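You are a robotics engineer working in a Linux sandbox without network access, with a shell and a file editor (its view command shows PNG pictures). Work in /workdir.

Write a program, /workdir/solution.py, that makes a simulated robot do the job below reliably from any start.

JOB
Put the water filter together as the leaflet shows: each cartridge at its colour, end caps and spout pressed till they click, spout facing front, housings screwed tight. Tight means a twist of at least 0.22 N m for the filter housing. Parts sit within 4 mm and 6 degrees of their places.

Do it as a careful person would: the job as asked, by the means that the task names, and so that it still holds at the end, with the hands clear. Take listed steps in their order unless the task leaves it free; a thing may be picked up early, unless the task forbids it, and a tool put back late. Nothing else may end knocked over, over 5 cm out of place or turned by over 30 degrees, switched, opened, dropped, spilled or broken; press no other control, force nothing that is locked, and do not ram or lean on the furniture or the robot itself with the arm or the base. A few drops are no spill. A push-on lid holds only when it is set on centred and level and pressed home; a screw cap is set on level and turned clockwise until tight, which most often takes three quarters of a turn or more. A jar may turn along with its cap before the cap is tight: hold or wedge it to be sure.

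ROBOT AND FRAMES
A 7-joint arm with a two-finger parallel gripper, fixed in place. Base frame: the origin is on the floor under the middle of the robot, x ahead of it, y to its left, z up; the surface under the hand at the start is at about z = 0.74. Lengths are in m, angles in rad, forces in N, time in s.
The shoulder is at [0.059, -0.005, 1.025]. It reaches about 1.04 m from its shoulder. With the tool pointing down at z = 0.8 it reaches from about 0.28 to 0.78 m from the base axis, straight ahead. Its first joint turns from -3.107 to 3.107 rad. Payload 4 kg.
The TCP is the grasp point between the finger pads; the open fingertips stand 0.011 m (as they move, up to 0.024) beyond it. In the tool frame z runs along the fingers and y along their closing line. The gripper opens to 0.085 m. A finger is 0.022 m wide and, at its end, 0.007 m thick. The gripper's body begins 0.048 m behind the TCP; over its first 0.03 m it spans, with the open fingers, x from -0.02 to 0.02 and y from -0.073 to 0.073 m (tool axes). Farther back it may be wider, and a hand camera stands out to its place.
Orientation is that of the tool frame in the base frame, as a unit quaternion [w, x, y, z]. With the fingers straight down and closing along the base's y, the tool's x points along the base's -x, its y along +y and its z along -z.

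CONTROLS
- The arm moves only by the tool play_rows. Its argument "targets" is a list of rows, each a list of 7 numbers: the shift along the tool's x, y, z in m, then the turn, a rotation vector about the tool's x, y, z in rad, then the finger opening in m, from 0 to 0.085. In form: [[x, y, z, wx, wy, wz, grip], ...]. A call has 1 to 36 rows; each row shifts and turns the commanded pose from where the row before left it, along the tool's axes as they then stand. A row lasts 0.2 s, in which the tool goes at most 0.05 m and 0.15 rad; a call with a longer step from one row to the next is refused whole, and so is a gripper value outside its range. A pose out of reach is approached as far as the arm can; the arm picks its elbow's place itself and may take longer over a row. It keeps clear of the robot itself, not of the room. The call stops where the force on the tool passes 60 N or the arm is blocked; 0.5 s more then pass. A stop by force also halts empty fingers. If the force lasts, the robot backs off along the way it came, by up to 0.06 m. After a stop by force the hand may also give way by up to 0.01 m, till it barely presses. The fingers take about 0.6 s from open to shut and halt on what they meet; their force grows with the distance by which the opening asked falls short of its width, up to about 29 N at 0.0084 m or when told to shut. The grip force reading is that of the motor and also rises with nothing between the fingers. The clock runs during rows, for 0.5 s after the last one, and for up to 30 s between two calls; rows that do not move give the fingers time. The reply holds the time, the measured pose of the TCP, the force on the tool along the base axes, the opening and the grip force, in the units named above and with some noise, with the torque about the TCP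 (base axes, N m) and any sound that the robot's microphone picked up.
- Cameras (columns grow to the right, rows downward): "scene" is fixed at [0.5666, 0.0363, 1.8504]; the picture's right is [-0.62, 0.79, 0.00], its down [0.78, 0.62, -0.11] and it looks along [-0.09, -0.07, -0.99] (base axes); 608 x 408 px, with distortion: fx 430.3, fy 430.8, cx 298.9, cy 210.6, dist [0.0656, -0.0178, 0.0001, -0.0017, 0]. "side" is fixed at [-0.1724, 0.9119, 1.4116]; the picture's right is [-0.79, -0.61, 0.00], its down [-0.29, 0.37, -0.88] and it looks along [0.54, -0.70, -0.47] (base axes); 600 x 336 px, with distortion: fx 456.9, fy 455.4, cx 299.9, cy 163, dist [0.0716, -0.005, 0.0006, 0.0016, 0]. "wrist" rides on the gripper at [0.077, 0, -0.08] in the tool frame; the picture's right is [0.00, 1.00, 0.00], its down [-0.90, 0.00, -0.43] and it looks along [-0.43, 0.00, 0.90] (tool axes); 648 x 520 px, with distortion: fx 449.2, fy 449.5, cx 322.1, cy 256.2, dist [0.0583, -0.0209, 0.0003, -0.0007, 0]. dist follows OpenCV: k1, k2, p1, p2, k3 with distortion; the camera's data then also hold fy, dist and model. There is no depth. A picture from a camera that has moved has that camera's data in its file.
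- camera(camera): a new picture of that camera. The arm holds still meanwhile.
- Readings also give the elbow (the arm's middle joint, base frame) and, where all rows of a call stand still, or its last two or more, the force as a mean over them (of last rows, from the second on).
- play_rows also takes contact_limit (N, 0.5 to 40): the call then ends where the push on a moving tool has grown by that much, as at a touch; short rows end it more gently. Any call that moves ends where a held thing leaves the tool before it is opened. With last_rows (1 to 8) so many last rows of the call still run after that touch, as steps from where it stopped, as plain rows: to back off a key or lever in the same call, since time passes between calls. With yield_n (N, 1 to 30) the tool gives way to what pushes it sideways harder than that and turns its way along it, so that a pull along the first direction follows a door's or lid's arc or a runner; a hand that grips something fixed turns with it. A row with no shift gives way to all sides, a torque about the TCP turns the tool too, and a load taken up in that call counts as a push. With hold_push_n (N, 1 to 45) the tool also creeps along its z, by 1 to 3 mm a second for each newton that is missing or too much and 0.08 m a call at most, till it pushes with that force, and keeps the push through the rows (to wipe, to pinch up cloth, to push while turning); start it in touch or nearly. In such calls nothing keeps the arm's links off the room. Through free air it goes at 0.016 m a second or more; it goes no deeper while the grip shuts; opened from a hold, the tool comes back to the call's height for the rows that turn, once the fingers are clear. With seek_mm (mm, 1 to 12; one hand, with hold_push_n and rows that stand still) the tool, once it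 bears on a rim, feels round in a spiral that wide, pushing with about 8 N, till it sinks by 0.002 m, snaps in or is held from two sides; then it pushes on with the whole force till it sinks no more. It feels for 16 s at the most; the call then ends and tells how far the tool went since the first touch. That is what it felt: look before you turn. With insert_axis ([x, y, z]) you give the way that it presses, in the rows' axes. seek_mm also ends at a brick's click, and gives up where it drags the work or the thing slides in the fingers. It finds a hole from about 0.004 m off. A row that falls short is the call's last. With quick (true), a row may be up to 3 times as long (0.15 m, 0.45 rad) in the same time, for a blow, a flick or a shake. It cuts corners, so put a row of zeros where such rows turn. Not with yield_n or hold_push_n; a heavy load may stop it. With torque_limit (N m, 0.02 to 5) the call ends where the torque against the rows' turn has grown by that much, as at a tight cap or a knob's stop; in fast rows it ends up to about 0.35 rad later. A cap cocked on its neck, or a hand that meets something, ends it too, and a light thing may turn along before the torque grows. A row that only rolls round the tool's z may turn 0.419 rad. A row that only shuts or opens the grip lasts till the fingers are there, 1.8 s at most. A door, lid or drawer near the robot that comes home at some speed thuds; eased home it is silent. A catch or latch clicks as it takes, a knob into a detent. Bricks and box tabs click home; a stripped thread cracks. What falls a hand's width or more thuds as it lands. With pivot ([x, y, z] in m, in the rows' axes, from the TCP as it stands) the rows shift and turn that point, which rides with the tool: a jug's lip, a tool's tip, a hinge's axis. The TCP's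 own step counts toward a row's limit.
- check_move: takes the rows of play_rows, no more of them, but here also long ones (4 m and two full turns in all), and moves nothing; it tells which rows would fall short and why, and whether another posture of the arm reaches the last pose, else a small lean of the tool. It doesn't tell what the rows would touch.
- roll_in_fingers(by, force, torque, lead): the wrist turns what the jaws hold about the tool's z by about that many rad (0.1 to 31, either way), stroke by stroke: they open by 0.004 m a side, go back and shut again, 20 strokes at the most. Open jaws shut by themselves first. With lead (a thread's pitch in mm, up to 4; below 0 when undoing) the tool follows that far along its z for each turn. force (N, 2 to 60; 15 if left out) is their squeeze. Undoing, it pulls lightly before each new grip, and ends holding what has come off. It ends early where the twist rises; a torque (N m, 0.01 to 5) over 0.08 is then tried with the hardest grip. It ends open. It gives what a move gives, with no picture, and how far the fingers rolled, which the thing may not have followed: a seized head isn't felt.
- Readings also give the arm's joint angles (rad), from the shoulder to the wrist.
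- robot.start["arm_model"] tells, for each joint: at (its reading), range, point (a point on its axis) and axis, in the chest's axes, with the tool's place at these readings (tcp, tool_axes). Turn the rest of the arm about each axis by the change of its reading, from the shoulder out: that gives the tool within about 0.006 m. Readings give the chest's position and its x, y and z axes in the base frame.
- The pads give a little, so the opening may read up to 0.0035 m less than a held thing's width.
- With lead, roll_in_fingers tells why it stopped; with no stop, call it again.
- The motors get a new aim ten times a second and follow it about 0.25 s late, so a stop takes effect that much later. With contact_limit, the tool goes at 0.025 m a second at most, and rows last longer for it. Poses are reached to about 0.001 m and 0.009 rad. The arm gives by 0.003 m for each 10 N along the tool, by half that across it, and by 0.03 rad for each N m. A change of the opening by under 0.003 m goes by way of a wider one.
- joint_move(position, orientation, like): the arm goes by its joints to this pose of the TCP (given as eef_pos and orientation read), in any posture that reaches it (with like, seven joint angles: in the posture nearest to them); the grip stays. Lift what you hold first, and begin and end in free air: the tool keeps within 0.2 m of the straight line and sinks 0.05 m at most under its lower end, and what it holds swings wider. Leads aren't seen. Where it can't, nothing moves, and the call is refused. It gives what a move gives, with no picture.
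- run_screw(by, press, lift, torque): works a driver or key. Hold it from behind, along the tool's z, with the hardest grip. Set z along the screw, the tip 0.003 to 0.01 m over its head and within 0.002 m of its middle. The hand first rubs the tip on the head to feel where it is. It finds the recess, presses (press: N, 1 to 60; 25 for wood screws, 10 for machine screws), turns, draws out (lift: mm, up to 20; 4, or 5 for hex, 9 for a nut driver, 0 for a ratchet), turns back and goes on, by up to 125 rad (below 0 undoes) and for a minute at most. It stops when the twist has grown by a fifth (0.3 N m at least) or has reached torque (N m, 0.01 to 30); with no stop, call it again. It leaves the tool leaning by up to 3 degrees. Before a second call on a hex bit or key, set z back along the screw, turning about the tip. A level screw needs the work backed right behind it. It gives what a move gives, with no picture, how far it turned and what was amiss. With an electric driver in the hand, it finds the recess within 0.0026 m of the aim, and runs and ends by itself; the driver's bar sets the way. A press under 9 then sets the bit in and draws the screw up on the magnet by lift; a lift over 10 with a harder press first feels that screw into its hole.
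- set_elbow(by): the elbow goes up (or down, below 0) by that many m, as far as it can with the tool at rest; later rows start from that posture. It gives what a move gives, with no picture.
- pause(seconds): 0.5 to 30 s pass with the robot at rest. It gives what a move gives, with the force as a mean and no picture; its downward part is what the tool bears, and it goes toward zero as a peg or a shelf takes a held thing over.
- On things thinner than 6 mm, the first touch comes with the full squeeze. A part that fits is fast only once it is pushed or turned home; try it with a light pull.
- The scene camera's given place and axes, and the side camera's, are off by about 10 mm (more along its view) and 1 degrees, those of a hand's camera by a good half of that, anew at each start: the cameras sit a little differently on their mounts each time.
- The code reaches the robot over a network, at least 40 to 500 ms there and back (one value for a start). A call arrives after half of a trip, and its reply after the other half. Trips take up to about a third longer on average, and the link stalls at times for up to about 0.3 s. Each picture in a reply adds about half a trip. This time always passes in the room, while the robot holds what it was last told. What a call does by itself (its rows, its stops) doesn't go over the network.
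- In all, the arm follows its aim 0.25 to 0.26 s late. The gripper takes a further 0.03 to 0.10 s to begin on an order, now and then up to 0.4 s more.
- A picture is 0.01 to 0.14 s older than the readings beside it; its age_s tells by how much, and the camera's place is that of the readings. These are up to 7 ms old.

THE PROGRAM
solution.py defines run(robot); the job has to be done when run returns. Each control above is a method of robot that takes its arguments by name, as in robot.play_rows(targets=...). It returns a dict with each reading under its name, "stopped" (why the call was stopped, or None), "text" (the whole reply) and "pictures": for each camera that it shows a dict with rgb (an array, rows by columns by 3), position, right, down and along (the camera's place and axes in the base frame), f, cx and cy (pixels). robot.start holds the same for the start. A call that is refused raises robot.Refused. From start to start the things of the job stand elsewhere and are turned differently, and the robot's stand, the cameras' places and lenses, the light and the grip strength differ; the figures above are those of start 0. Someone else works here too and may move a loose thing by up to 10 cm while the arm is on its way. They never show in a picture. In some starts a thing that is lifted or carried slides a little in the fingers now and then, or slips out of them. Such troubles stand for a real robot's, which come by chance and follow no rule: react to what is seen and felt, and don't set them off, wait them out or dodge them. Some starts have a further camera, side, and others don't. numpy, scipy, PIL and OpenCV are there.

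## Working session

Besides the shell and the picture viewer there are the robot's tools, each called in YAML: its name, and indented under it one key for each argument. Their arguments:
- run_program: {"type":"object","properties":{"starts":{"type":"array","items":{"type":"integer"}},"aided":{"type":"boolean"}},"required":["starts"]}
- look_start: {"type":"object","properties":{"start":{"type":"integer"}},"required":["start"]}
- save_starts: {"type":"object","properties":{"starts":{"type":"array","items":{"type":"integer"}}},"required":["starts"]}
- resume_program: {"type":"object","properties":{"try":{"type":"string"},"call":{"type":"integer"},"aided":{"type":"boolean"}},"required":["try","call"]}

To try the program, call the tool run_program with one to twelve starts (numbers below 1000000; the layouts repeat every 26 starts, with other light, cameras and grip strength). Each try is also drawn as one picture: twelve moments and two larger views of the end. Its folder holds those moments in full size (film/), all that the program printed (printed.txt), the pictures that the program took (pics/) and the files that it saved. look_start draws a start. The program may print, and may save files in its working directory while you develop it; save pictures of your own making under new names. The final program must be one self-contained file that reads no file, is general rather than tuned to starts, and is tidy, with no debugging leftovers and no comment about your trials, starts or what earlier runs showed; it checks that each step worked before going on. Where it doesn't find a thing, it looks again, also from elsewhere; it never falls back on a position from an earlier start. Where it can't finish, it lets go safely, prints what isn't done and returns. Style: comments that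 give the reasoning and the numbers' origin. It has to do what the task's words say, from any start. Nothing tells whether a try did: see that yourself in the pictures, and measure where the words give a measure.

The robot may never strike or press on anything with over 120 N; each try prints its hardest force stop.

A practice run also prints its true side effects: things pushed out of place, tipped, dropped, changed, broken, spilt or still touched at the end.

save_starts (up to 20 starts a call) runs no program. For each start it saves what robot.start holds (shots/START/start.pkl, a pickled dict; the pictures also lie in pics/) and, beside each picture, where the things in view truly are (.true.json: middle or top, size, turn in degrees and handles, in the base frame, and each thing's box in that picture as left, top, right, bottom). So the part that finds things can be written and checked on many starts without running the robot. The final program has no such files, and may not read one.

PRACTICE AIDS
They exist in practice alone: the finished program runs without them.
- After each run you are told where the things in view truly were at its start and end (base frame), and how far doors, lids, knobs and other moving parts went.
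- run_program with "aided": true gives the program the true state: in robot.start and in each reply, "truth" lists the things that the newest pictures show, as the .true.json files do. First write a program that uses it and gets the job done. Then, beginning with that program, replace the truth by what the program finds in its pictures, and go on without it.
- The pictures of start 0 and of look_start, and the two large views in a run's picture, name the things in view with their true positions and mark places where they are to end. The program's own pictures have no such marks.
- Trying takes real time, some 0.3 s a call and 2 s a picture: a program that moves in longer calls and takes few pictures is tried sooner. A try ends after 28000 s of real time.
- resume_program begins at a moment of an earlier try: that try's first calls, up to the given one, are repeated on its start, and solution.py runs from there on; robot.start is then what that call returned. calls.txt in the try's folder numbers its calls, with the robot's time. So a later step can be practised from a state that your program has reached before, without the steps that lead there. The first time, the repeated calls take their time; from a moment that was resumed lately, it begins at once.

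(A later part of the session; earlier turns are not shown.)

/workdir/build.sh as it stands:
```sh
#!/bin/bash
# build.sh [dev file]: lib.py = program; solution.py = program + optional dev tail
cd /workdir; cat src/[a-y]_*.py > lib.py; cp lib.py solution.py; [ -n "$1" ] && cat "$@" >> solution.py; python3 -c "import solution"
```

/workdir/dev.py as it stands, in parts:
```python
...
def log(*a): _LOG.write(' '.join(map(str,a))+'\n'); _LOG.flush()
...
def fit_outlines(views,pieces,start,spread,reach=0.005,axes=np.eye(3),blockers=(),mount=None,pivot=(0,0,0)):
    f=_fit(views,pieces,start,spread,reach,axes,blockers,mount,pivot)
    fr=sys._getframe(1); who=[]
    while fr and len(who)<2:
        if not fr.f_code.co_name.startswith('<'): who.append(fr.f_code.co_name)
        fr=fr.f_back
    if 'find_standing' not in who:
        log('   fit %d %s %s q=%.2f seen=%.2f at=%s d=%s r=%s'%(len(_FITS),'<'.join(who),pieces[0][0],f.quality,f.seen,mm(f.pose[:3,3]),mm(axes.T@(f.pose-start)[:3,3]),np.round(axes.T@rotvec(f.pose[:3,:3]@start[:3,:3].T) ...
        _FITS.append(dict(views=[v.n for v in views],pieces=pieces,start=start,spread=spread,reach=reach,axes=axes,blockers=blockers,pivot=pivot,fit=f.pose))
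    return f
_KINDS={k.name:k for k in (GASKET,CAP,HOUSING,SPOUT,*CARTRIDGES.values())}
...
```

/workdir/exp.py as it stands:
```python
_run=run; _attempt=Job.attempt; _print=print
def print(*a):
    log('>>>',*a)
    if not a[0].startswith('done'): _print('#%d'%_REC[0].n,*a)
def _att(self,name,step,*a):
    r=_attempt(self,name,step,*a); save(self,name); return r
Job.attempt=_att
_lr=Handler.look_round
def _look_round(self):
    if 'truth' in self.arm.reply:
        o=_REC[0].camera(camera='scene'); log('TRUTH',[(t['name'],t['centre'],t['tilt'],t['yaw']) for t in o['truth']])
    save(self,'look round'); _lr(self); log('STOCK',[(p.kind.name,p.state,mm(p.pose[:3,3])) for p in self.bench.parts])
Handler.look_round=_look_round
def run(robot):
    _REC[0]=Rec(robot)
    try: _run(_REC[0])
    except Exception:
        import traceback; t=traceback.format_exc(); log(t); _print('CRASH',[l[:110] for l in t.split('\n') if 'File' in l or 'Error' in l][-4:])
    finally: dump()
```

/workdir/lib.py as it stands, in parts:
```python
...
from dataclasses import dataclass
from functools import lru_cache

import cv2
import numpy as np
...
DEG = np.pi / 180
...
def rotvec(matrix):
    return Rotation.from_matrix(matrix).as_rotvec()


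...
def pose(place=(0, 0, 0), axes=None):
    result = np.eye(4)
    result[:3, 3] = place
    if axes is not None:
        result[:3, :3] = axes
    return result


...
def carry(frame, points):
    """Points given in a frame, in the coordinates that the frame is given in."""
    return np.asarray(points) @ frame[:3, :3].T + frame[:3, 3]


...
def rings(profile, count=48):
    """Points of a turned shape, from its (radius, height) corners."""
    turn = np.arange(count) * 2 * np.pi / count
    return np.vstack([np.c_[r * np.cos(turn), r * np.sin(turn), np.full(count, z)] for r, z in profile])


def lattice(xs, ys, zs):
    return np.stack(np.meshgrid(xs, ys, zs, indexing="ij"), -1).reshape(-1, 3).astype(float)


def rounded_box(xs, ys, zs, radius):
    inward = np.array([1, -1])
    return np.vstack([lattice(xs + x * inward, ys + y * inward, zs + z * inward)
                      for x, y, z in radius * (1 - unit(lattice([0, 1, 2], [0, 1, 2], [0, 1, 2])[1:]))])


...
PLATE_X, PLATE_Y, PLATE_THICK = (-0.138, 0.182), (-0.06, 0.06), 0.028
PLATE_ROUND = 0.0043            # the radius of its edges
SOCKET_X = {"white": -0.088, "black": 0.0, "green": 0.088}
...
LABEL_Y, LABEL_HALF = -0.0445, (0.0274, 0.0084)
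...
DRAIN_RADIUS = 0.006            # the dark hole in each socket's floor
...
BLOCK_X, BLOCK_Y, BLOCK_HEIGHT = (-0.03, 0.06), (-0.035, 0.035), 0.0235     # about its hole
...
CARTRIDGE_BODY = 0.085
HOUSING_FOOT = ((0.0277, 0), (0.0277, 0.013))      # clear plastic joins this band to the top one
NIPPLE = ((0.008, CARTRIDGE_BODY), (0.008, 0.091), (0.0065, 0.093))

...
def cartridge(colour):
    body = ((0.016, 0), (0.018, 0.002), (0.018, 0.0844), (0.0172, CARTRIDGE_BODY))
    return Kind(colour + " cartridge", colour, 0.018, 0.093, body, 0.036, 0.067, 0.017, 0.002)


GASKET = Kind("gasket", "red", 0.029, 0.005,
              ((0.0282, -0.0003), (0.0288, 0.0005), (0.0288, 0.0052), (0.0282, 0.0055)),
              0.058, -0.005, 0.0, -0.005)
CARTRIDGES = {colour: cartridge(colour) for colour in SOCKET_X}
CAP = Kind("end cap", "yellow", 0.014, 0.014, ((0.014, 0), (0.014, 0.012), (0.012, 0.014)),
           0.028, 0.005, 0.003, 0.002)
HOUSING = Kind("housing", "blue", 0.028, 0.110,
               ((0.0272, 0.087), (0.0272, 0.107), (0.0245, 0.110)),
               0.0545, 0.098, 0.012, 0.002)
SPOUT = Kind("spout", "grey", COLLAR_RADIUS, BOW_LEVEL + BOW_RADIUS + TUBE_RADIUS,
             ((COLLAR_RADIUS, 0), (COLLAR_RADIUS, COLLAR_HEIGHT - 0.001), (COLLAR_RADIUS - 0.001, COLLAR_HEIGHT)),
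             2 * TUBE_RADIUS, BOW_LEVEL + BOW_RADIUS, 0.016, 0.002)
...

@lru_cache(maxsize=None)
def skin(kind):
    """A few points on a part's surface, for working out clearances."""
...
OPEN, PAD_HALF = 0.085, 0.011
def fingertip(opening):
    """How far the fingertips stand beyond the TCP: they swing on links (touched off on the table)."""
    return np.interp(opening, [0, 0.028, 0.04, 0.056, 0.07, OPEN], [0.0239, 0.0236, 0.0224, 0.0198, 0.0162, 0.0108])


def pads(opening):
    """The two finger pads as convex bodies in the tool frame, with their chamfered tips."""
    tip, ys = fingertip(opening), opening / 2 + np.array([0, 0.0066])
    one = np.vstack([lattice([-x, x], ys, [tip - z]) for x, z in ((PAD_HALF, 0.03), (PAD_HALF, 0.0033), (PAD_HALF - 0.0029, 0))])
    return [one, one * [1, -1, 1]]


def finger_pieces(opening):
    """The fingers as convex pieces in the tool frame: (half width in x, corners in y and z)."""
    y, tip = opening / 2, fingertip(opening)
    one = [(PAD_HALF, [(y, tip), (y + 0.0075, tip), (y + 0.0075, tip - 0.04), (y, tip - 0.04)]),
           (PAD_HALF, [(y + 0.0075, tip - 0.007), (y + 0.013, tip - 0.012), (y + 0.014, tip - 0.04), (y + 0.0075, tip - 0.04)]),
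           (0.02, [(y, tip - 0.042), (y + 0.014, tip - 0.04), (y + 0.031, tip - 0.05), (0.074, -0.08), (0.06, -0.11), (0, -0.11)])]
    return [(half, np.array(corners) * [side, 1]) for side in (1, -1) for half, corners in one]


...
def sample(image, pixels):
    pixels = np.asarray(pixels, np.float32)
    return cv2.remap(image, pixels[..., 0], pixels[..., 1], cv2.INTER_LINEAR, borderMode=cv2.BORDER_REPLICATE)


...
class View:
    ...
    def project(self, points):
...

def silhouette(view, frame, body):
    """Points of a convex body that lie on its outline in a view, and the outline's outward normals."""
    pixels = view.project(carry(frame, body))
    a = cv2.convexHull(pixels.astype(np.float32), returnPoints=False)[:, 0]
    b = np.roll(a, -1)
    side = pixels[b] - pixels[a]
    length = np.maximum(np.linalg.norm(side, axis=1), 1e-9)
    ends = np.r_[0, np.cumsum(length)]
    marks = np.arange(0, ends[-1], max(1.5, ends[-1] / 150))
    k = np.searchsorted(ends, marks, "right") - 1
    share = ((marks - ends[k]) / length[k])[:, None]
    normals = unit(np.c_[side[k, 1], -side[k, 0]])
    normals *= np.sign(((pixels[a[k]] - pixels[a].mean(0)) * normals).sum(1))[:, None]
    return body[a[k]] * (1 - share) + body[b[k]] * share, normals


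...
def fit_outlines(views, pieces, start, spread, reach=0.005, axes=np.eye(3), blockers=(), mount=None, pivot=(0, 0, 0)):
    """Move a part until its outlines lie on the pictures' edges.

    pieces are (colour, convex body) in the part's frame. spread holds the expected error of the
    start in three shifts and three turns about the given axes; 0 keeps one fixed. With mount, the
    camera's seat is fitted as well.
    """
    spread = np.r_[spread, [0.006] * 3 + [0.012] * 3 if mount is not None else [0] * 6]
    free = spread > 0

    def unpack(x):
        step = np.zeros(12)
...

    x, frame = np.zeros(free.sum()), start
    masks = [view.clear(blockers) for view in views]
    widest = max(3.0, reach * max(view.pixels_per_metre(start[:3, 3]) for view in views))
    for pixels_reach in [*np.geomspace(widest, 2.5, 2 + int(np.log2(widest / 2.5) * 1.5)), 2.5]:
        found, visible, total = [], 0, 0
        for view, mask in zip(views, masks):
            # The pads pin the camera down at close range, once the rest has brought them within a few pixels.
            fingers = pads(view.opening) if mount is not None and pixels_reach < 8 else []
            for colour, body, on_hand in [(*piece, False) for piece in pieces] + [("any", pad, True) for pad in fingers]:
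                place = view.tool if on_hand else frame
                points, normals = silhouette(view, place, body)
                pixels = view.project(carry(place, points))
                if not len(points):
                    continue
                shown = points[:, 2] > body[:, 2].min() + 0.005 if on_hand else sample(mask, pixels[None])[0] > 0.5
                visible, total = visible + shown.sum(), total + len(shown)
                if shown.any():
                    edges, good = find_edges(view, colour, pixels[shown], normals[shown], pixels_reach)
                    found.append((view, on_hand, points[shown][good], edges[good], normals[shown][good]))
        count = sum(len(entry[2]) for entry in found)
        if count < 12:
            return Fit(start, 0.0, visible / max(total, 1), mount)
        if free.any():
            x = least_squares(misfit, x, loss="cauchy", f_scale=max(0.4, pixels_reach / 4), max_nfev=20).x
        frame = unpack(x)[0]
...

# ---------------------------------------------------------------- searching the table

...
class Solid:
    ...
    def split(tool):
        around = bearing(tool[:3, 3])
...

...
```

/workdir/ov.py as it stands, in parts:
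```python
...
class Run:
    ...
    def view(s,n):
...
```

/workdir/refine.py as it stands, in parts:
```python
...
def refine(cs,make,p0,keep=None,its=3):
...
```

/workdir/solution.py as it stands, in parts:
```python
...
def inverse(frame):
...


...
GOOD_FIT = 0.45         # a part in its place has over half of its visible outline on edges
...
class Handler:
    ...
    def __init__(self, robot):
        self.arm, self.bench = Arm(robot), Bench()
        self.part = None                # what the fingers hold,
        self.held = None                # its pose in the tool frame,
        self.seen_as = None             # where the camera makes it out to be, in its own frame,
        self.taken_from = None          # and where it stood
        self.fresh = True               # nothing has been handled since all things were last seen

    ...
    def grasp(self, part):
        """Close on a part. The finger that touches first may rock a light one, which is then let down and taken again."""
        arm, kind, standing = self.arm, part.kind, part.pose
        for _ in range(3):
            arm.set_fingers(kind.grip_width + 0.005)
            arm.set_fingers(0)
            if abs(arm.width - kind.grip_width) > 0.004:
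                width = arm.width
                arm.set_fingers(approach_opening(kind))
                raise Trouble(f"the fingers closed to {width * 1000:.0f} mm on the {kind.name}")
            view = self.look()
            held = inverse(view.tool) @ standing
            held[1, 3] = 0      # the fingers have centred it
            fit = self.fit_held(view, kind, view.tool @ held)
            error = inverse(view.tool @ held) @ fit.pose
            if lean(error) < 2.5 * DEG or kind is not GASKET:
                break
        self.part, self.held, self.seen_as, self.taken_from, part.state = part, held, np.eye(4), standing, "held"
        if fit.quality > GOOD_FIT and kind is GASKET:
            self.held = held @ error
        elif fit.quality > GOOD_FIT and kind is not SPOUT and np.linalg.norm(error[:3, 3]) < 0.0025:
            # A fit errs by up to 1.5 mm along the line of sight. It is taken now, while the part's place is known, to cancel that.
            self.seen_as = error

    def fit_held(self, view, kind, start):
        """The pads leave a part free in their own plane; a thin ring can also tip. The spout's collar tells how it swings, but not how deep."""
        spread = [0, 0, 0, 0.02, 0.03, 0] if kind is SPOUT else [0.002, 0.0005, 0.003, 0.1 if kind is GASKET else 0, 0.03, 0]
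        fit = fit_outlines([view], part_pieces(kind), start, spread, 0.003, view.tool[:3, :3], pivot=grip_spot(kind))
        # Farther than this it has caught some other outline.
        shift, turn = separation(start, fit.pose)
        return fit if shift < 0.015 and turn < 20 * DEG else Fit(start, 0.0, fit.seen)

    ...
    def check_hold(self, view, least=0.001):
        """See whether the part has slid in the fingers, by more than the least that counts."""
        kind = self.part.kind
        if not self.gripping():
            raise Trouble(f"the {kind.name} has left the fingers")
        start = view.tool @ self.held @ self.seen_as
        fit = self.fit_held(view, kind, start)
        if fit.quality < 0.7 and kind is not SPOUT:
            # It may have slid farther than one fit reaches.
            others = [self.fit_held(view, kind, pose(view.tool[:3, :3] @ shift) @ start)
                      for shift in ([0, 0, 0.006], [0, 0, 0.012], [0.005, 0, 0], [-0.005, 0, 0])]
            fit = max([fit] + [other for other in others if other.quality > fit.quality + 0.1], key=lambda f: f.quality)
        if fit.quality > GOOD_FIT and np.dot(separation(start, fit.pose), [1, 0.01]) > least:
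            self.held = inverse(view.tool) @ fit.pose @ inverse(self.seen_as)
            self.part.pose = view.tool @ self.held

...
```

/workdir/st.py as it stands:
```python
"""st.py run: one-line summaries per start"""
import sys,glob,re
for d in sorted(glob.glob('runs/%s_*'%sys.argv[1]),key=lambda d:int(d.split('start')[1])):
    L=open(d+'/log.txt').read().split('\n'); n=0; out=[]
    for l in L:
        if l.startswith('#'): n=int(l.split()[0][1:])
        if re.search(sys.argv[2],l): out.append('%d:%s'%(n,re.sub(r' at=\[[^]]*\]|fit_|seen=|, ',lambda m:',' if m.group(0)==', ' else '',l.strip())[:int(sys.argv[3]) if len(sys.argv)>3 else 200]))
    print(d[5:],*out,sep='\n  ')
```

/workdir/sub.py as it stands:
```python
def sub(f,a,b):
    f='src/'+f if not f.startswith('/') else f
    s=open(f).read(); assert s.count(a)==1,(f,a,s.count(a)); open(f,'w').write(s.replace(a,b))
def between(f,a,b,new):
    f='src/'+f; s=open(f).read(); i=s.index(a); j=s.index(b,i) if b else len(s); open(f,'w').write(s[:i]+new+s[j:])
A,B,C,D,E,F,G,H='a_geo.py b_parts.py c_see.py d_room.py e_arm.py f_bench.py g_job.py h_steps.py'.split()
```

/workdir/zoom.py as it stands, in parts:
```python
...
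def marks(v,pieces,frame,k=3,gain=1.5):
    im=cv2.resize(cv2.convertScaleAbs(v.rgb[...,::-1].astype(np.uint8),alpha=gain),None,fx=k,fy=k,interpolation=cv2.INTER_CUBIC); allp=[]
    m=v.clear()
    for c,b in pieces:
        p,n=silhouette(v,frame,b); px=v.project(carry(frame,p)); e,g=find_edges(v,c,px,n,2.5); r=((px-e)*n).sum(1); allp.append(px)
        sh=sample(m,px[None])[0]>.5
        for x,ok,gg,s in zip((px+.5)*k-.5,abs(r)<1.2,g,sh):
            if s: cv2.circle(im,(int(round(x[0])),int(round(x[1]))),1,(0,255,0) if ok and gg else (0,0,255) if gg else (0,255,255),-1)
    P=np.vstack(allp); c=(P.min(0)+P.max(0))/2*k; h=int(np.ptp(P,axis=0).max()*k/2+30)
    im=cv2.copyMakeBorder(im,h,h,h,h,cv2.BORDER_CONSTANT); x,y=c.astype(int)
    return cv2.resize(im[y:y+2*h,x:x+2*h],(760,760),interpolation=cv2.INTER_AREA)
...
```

```bash
cd /workdir && python3 - <<'EOF'
from sub import *
sub(A,"from functools import lru_cache\n","from functools import lru_cache\nfrom typing import NamedTuple\n")
sub(B,"HOUSING_FOOT = ((0.0277, 0), (0.0277, 0.013))      # clear plastic joins this band to the top one","HOUSING_FOOT = ((0.0277, 0), (0.0276, 0.013))      # clear plastic joins this band to the top one")
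sub(B,"NIPPLE = ((0.008, CARTRIDGE_BODY), (0.008, 0.091), (0.0065, 0.093))","NIPPLE = ((0.008, CARTRIDGE_BODY), (0.008, 0.0905), (0.0067, 0.0926))")
sub(B,"((0.016, 0), (0.018, 0.002), (0.018, 0.0844), (0.0172, CARTRIDGE_BODY))","((0.016, 0), (0.0181, 0.002), (0.0181, 0.0835), (0.0171, CARTRIDGE_BODY))")
sub(B,"((0.014, 0), (0.014, 0.012), (0.012, 0.014))","((0.0141, 0), (0.0141, 0.0115), (0.0122, 0.014))")
sub(B,"((0.0272, 0.087), (0.0272, 0.107), (0.0245, 0.110))","((0.0273, 0.0871), (0.0273, 0.1062), (0.0242, 0.110))")
sub(C,'''def silhouette(view, frame, body):''','''class Piece(NamedTuple):
    """A convex body whose outline shows as the edge of a colour; only the stretch between two heights counts."""
    colour: str
    body: np.ndarray
    span: tuple = (-np.inf, np.inf)


def silhouette(view, frame, body):''')
sub(C,'''    pieces are (colour, convex body) in the part's frame. spread holds''','''    The pieces are given in the part's frame. spread holds''')
between(C,'''            fingers = pads(view.opening) if mount''','''                if shown.any():''','''            fingers = pad_pieces(view.opening) if mount is not None and pixels_reach < 8 else []
            for on_hand, (colour, body, span) in [(False, piece) for piece in pieces] + [(True, piece) for piece in fingers]:
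                place = view.tool if on_hand else frame
                points, normals = silhouette(view, place, body)
                pixels = view.project(carry(place, points))
                shown = (span[0] <= points[:, 2]) & (points[:, 2] <= span[1])
                total += shown.sum()
                if shown.any() and not on_hand:
                    shown &= sample(mask, pixels[None])[0] > 0.5
                visible += shown.sum()
''')
between(C,'''@lru_cache(maxsize=None)
def part_pieces''','''# ---------------------------------------------------------------- searching''','''def pad_pieces(opening):
    """The last 25 mm of the two finger pads, with their chamfered tips, in the tool frame."""
    tip, ys = fingertip(opening), opening / 2 + np.array([0, 0.0066])
    pad = np.vstack([lattice([-x, x], ys, [tip - z]) for x, z in ((PAD_HALF, 0.03), (PAD_HALF, 0.0033), (PAD_HALF - 0.0029, 0))])
    return [Piece("any", pad * [1, side, 1], (tip - 0.025, np.inf)) for side in (1, -1)]


@lru_cache(maxsize=None)
def part_pieces(kind):
    """A part's coloured outline, and further ones that hold where gloss or a like background spoils the first."""
    outline = Piece("any" if kind.colour in ("white", "grey") else kind.colour, rings(kind.profile))
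    top = Piece("any", rings(kind.profile[-1:]))
    if kind is HOUSING:
        return [outline, top, Piece("any", rings(HOUSING_FOOT + kind.profile[-1:]), (-np.inf, HOUSING_FOOT[-1][1] + 0.001))]
    if kind is CAP:
        return [outline, top]
    return [outline] if kind in (GASKET, SPOUT) else [outline, Piece("any", rings(NIPPLE))]


@lru_cache(maxsize=None)
def base_pieces(drains):
    """The base's outline, its two dark labels and, while the sockets are empty, their drain holes."""
    pieces = [Piece("grey", rounded_box(PLATE_X, PLATE_Y, (-PLATE_THICK, 0), PLATE_ROUND))]
    for colour in ("black", "green"):
        pieces.append(Piece("dark", lattice(SOCKET_X[colour] + np.array([-1, 1]) * LABEL_HALF[0],
                                            LABEL_Y + np.array([-1, 1]) * LABEL_HALF[1], [0])))
    if drains:
        pieces += [Piece("dark", rings([(DRAIN_RADIUS, 0.0003)], 24) + [at, 0, 0]) for at in SOCKET_X.values()]
    return pieces


BLOCK_PIECES = [Piece("any", rounded_box(BLOCK_X, BLOCK_Y, (0, BLOCK_HEIGHT), 0.002))]


''')
between(B,'def pads(opening):','def finger_pieces','')
sub('/workdir/ov.py',"for c,b in pieces:","for c,b,*_ in pieces:")
sub('/workdir/zoom.py',"for c,b in pieces:","for c,b,*_ in pieces:")
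sub('/workdir/dev.py',"pieces=pieces,start","pieces=[tuple(p) for p in pieces],start")
sub('/workdir/dev.py',"' '.join(who)" if False else "'<'.join(who),pieces[0][0],","'<'.join(who),next((k.colour for k in _KINDS.values() if pieces is part_pieces(k)),pieces[0][0]),")
EOF
./build.sh && python3 sv2.py | grep -v "block err" && cat > t19.py <<'E'
from ov import *
import re
K={k.colour:k for k in(GASKET,CAP,HOUSING,*CARTRIDGES.values())}
for r in ['017_start%d'%i for i in range(4)]:
    R=Run(r+'/'); o=[]
    for l in open(R.d+'/log.txt'):
        m=re.match(r'\s+fit (\d+) (\S+) (\S+) q=(\S+) seen=(\S+)',l)
        if m and m[3] in('white','blue','yellow','green') and 'refit' not in m[2]:
            f=R.fits[int(m[1])]; V=[R.view(n) for n in f['views']]
            g=fit_outlines(V,part_pieces(K[m[3]]),f['start'],f['spread'],f['reach'],f['axes'],f['blockers'],None,f['pivot'])
            print(r[4:],m[1],m[2].split('<')[1],m[3],m[4],'->%.2f'%g.quality,np.round(f['axes'].T@(g.pose-f['start'])[:3,3]*1e3,1),round(float((f['axes'].T@rotvec(g.pose[:3,:3]@f['start'][:3,:3].T))[1]/DEG),1))
E
python3 t19.py
```

```text
base best [0.64 0.69 0.79] second [0.34 0.37 0.44]
leaf best [0.75 0.78 0.78] second [0.53 0.54 0.57]
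rest best [0.52 0.55 0.59] second [0.28 0.29 0.31]
block best [1.03 1.74 1.75] second [0.98 1.   1.02]
('carbon cartridge', 0, np.False_) [[0.48, 0.28], [0.55, 0.23], [0.41, 0.51], [0.43, 0.49]] [0.55 0.51]
('carbon cartridge', 0, np.True_) [[0.34, 0.19], [0.25, 0.59], [0.62, 0.46], [0.56, 0.54]] [0.25 0.19]
('carbon cartridge', 1, np.False_) [[0.51, 0.33], [0.52, 0.35], [0.41, 0.51], [0.41, 0.57]] [0.52 0.57]
('carbon cartridge', 1, np.True_) [[0.67, 0.89], [0.68, 0.94], [0.69, 0.93], [0.67, 0.95]] [0.67 0.89]
('cartridge end cap', 0, np.False_) [[0.27, 0.18], [0.27, 0.18], [0.3, 0.23], [0.3, 0.23]] [0.3  0.23]
('cartridge end cap', 0, np.True_) [[0.6, 0.38], [0.62, 0.39], [0.69, 0.34], [0.71, 0.36]] [0.6  0.34]
('cartridge end cap', 1, np.False_) [[0.25, 0.24], [0.27, 0.25], [0.25, 0.27], [0.3, 0.24]] [0.3  0.27]
('cartridge end cap', 1, np.True_) [[0.9, 0.63], [0.9, 0.64], [0.85, 0.7], [0.95, 0.61]] [0.83 0.61]
('filter housing', 0, np.False_) [[0.18, 0.45], [0.14, 0.51], [0.18, 0.48], [0.16, 0.62]] [0.24 0.62]
('filter housing', 0, np.True_) [[0.53, 0.41], [0.54, 0.45], [0.53, 0.5], [0.58, 0.48]] [0.53 0.41]
('filter housing', 1, np.False_) [[0.14, 0.4], [0.15, 0.44], [0.15, 0.62], [0.17, 0.67]] [0.23 0.67]
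('filter housing', 1, np.True_) [[0.75, 0.69], [0.77, 0.67], [0.79, 0.66], [0.77, 0.7]] [0.72 0.66]
('housing gasket', 0, np.False_) [[0.28, 0.2], [0.32, 0.15], [0.31, 0.16], [0.32, 0.18]] [0.32 0.2 ]
('housing gasket', 0, np.True_) [[0.25, 0.11], [0.58, 0.48], [0.52, 0.58], [0.57, 0.58]] [0.25 0.11]
('housing gasket', 1, np.False_) [[0.28, 0.15], [0.25, 0.18], [0.29, 0.14], [0.29, 0.17]] [0.32 0.18]
('housing gasket', 1, np.True_) [[0.85, 0.7], [0.83, 0.79], [0.82, 0.8], [0.83, 0.81]] [0.78 0.7 ]
('mineral cartridge', 0, np.False_) [[0.22, 0.12], [0.23, 0.12], [0.25, 0.15], [0.23, 0.18]] [0.28 0.18]
('mineral cartridge', 0, np.True_) [[0.54, 0.47], [0.56, 0.49], [0.63, 0.47], [0.64, 0.56]] [0.54 0.47]
('mineral cartridge', 1, np.False_) [[0.25, 0.11], [0.23, 0.14], [0.27, 0.14], [0.24, 0.18]] [0.28 0.18]
('mineral cartridge', 1, np.True_) [[0.7, 0.83], [0.67, 0.87], [0.68, 0.92], [0.69, 0.92]] [0.67 0.83]
('sediment cartridge', 0, np.False_) [[0.45, 0.4], [0.43, 0.42], [0.48, 0.38], [0.44, 0.41]] [0.48 0.42]
('sediment cartridge', 0, np.True_) [[0.67, 0.54], [0.73, 0.53], [0.72, 0.55], [0.75, 0.53]] [0.67 0.53]
('sediment cartridge', 1, np.False_) [[0.49, 0.36], [0.46, 0.4], [0.47, 0.43], [0.49, 0.4]] [0.49 0.44]
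('sediment cartridge', 1, np.True_) [[0.73, 0.91], [0.74, 0.9], [0.74, 0.91], [0.74, 0.92]] [0.73 0.9 ]
start0 49 grasp white 0.82 ->0.84 [ 0.1  0.1 -0.4] -0.1
start0 50 check_hold white 0.71 ->0.88 [ 0.2 -0.  -0.5] -0.1
start0 52 confirm white 0.47 ->0.62 [-0.1 -0.6  0.6] 0.0
start0 71 grasp green 0.81 ->0.86 [-0.2 -0.   0.3] 0.0
start0 72 check_hold green 0.90 ->0.88 [ 0.5  0.1 -1.4] -0.4
start0 74 confirm green 0.78 ->0.79 [-0.9  0.6  0. ] 0.0
start0 81 grasp yellow 0.78 ->0.79 [-0.1 -0.  -0.4] -0.1
start0 82 check_hold yellow 0.85 ->0.89 [-0.2 -0.   0.4] 1.0
start0 84 confirm yellow 0.78 ->0.89 [-0.5  0.6  0.8] 0.0
start0 89 grasp yellow 0.80 ->0.81 [ 0.3 -0.1 -0.3] 0.0
start0 90 check_hold yellow 0.71 ->0.72 [-0.2 -0.   0.6] 1.3
start0 92 confirm yellow 0.81 ->0.89 [ 1.1 -0.9  1.2] 0.0
start0 95 grasp yellow 0.79 ->0.78 [ 0.  -0.1 -0.2] 0.2
start0 96 check_hold yellow 0.78 ->0.79 [-0.1 -0.   0.3] 0.8
start0 98 confirm yellow 0.81 ->0.85 [ 0.3 -0.6  1.3] 0.0
start0 101 grasp blue 0.54 ->0.69 [-0.1  0.3 -0.3] 0.1
start0 102 check_hold blue 0.52 ->0.71 [ 0.4 -0.1 -0.5] 0.1
start0 103 check_hold blue 0.48 ->0.53 [ 0.3 -0.3 -1. ] 1.5
start0 104 check_hold blue 0.41 ->0.41 [ -0.1   0.1 -10.9] -2.0
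start0 105 check_hold blue 0.49 ->0.27 [-0.5  0.6 -0.6] -0.3
start0 106 check_hold blue 0.44 ->0.26 [-2.  -0.3  5.2] -0.1
start0 109 confirm blue 0.59 ->0.69 [-0.4  0.1 -0.1] 0.0
start0 116 grasp blue 0.64 ->0.74 [-0.4  0.6 -0.1] 0.1
start0 117 check_hold blue 0.62 ->0.73 [ 0.5 -0.1 -0.6] 0.1
start0 118 check_hold blue 0.52 ->0.56 [ 0.5 -0.3 -1.1] 1.6
start0 119 check_hold blue 0.43 ->0.15 [-2.4 -0.7  0.6] -0.5
start0 120 check_hold blue 0.52 ->0.27 [ 3.7  0.3 -2.5] 1.1
start0 121 check_hold blue 0.48 ->0.30 [-1.4 -0.5  3.4] -1.1
start0 124 confirm blue 0.64 ->0.67 [-0.2 -0.1  0.3] 0.0
start0 129 grasp blue 0.60 ->0.77 [-0.4  0.2 -0. ] -0.1
start0 130 check_hold blue 0.55 ->0.69 [ 1.2 -0.1 -0.9] 0.4
start0 131 check_hold blue 0.39 ->0.41 [ 1.3  0.3 -6.8] -1.5
start0 132 check_hold blue 0.20 ->0.29 [-2.8  0.1  8.5] 1.7
start0 133 check_hold blue 0.39 ->0.41 [-3.7  0.3 -0.8] -1.5
start0 134 check_hold blue 0.26 ->0.33 [0.7 0.  2.2] -0.2
start0 137 confirm blue 0.65 ->0.71 [-0.1 -0.5  0. ] 0.0
start1 49 grasp white 0.89 ->0.92 [-0.6  0.1  0.3] -0.1
start1 50 check_hold white 0.71 ->0.87 [ 0.6 -0.1 -0.8] -0.1
start1 52 confirm white 0.39 ->0.57 [-0.4 -0.1 -0.2] 0.0
start1 53 confirm white 0.33 ->0.62 [-0.  -0.1 -0.5] 0.0
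start2 51 grasp white 0.82 ->0.85 [-0.6  0.  -0.3] -0.0
start2 52 check_hold white 0.76 ->0.88 [-0.1 -0.1  2.8] 0.1
start2 54 confirm white 0.40 ->0.71 [-0.4 -0.8  0.6] 0.0
start2 55 confirm white 0.35 ->0.71 [-0.3 -0.8  0.7] 0.0
start3 45 grasp white 0.66 ->0.63 [-1.   0.3  1.5] 1.0
start3 46 check_hold white 0.70 ->0.79 [ 0.4  0.1 -0.7] 0.0
start3 48 confirm white 0.33 ->0.63 [ 0.  -0.7  0. ] 0.0
start3 49 confirm white 0.33 ->0.54 [-0.  -0.6  0.3] 0.0
```

```bash
cd /workdir && ls -l --time-style=full-iso runs/017_start0/solution.py runs/017_start0/log.txt runs/017_start0/ck_*.pkl | cut -c30- | sort -k2 | sed -n '1p;2p;$p'; python3 - <<'EOF'
from sub import *
between(G,'''        self.part, self.held, self.seen_as, self.taken_from''','    def fit_held','''        self.part, self.taken_from, part.state = part, standing, "held"
        self.held = held @ error if kind is GASKET and fit.quality > GOOD_FIT else held

''')
sub(G,"        self.seen_as = None             # where the camera makes it out to be, in its own frame,\n","")
sub(G,"start = view.tool @ self.held @ self.seen_as","start = view.tool @ self.held")
sub(G,"inverse(view.tool) @ fit.pose @ inverse(self.seen_as)","inverse(view.tool) @ fit.pose")
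sub(G,"if fit.quality < 0.7 and kind is not SPOUT:","if fit.quality < 0.65 and kind is not SPOUT:")
sub('/workdir/exp.py',"def run(robot):\n","TRIES=3\ndef run(robot):\n")
EOF
./build.sh dev.py exp.py
```

```text
8 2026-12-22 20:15:31.736811594 +0000 runs/017_start0/solution.py
0 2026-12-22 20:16:11.871355869 +0000 runs/017_start0/ck_22.pkl
0 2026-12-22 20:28:25.546990419 +0000 runs/017_start0/log.txt
```

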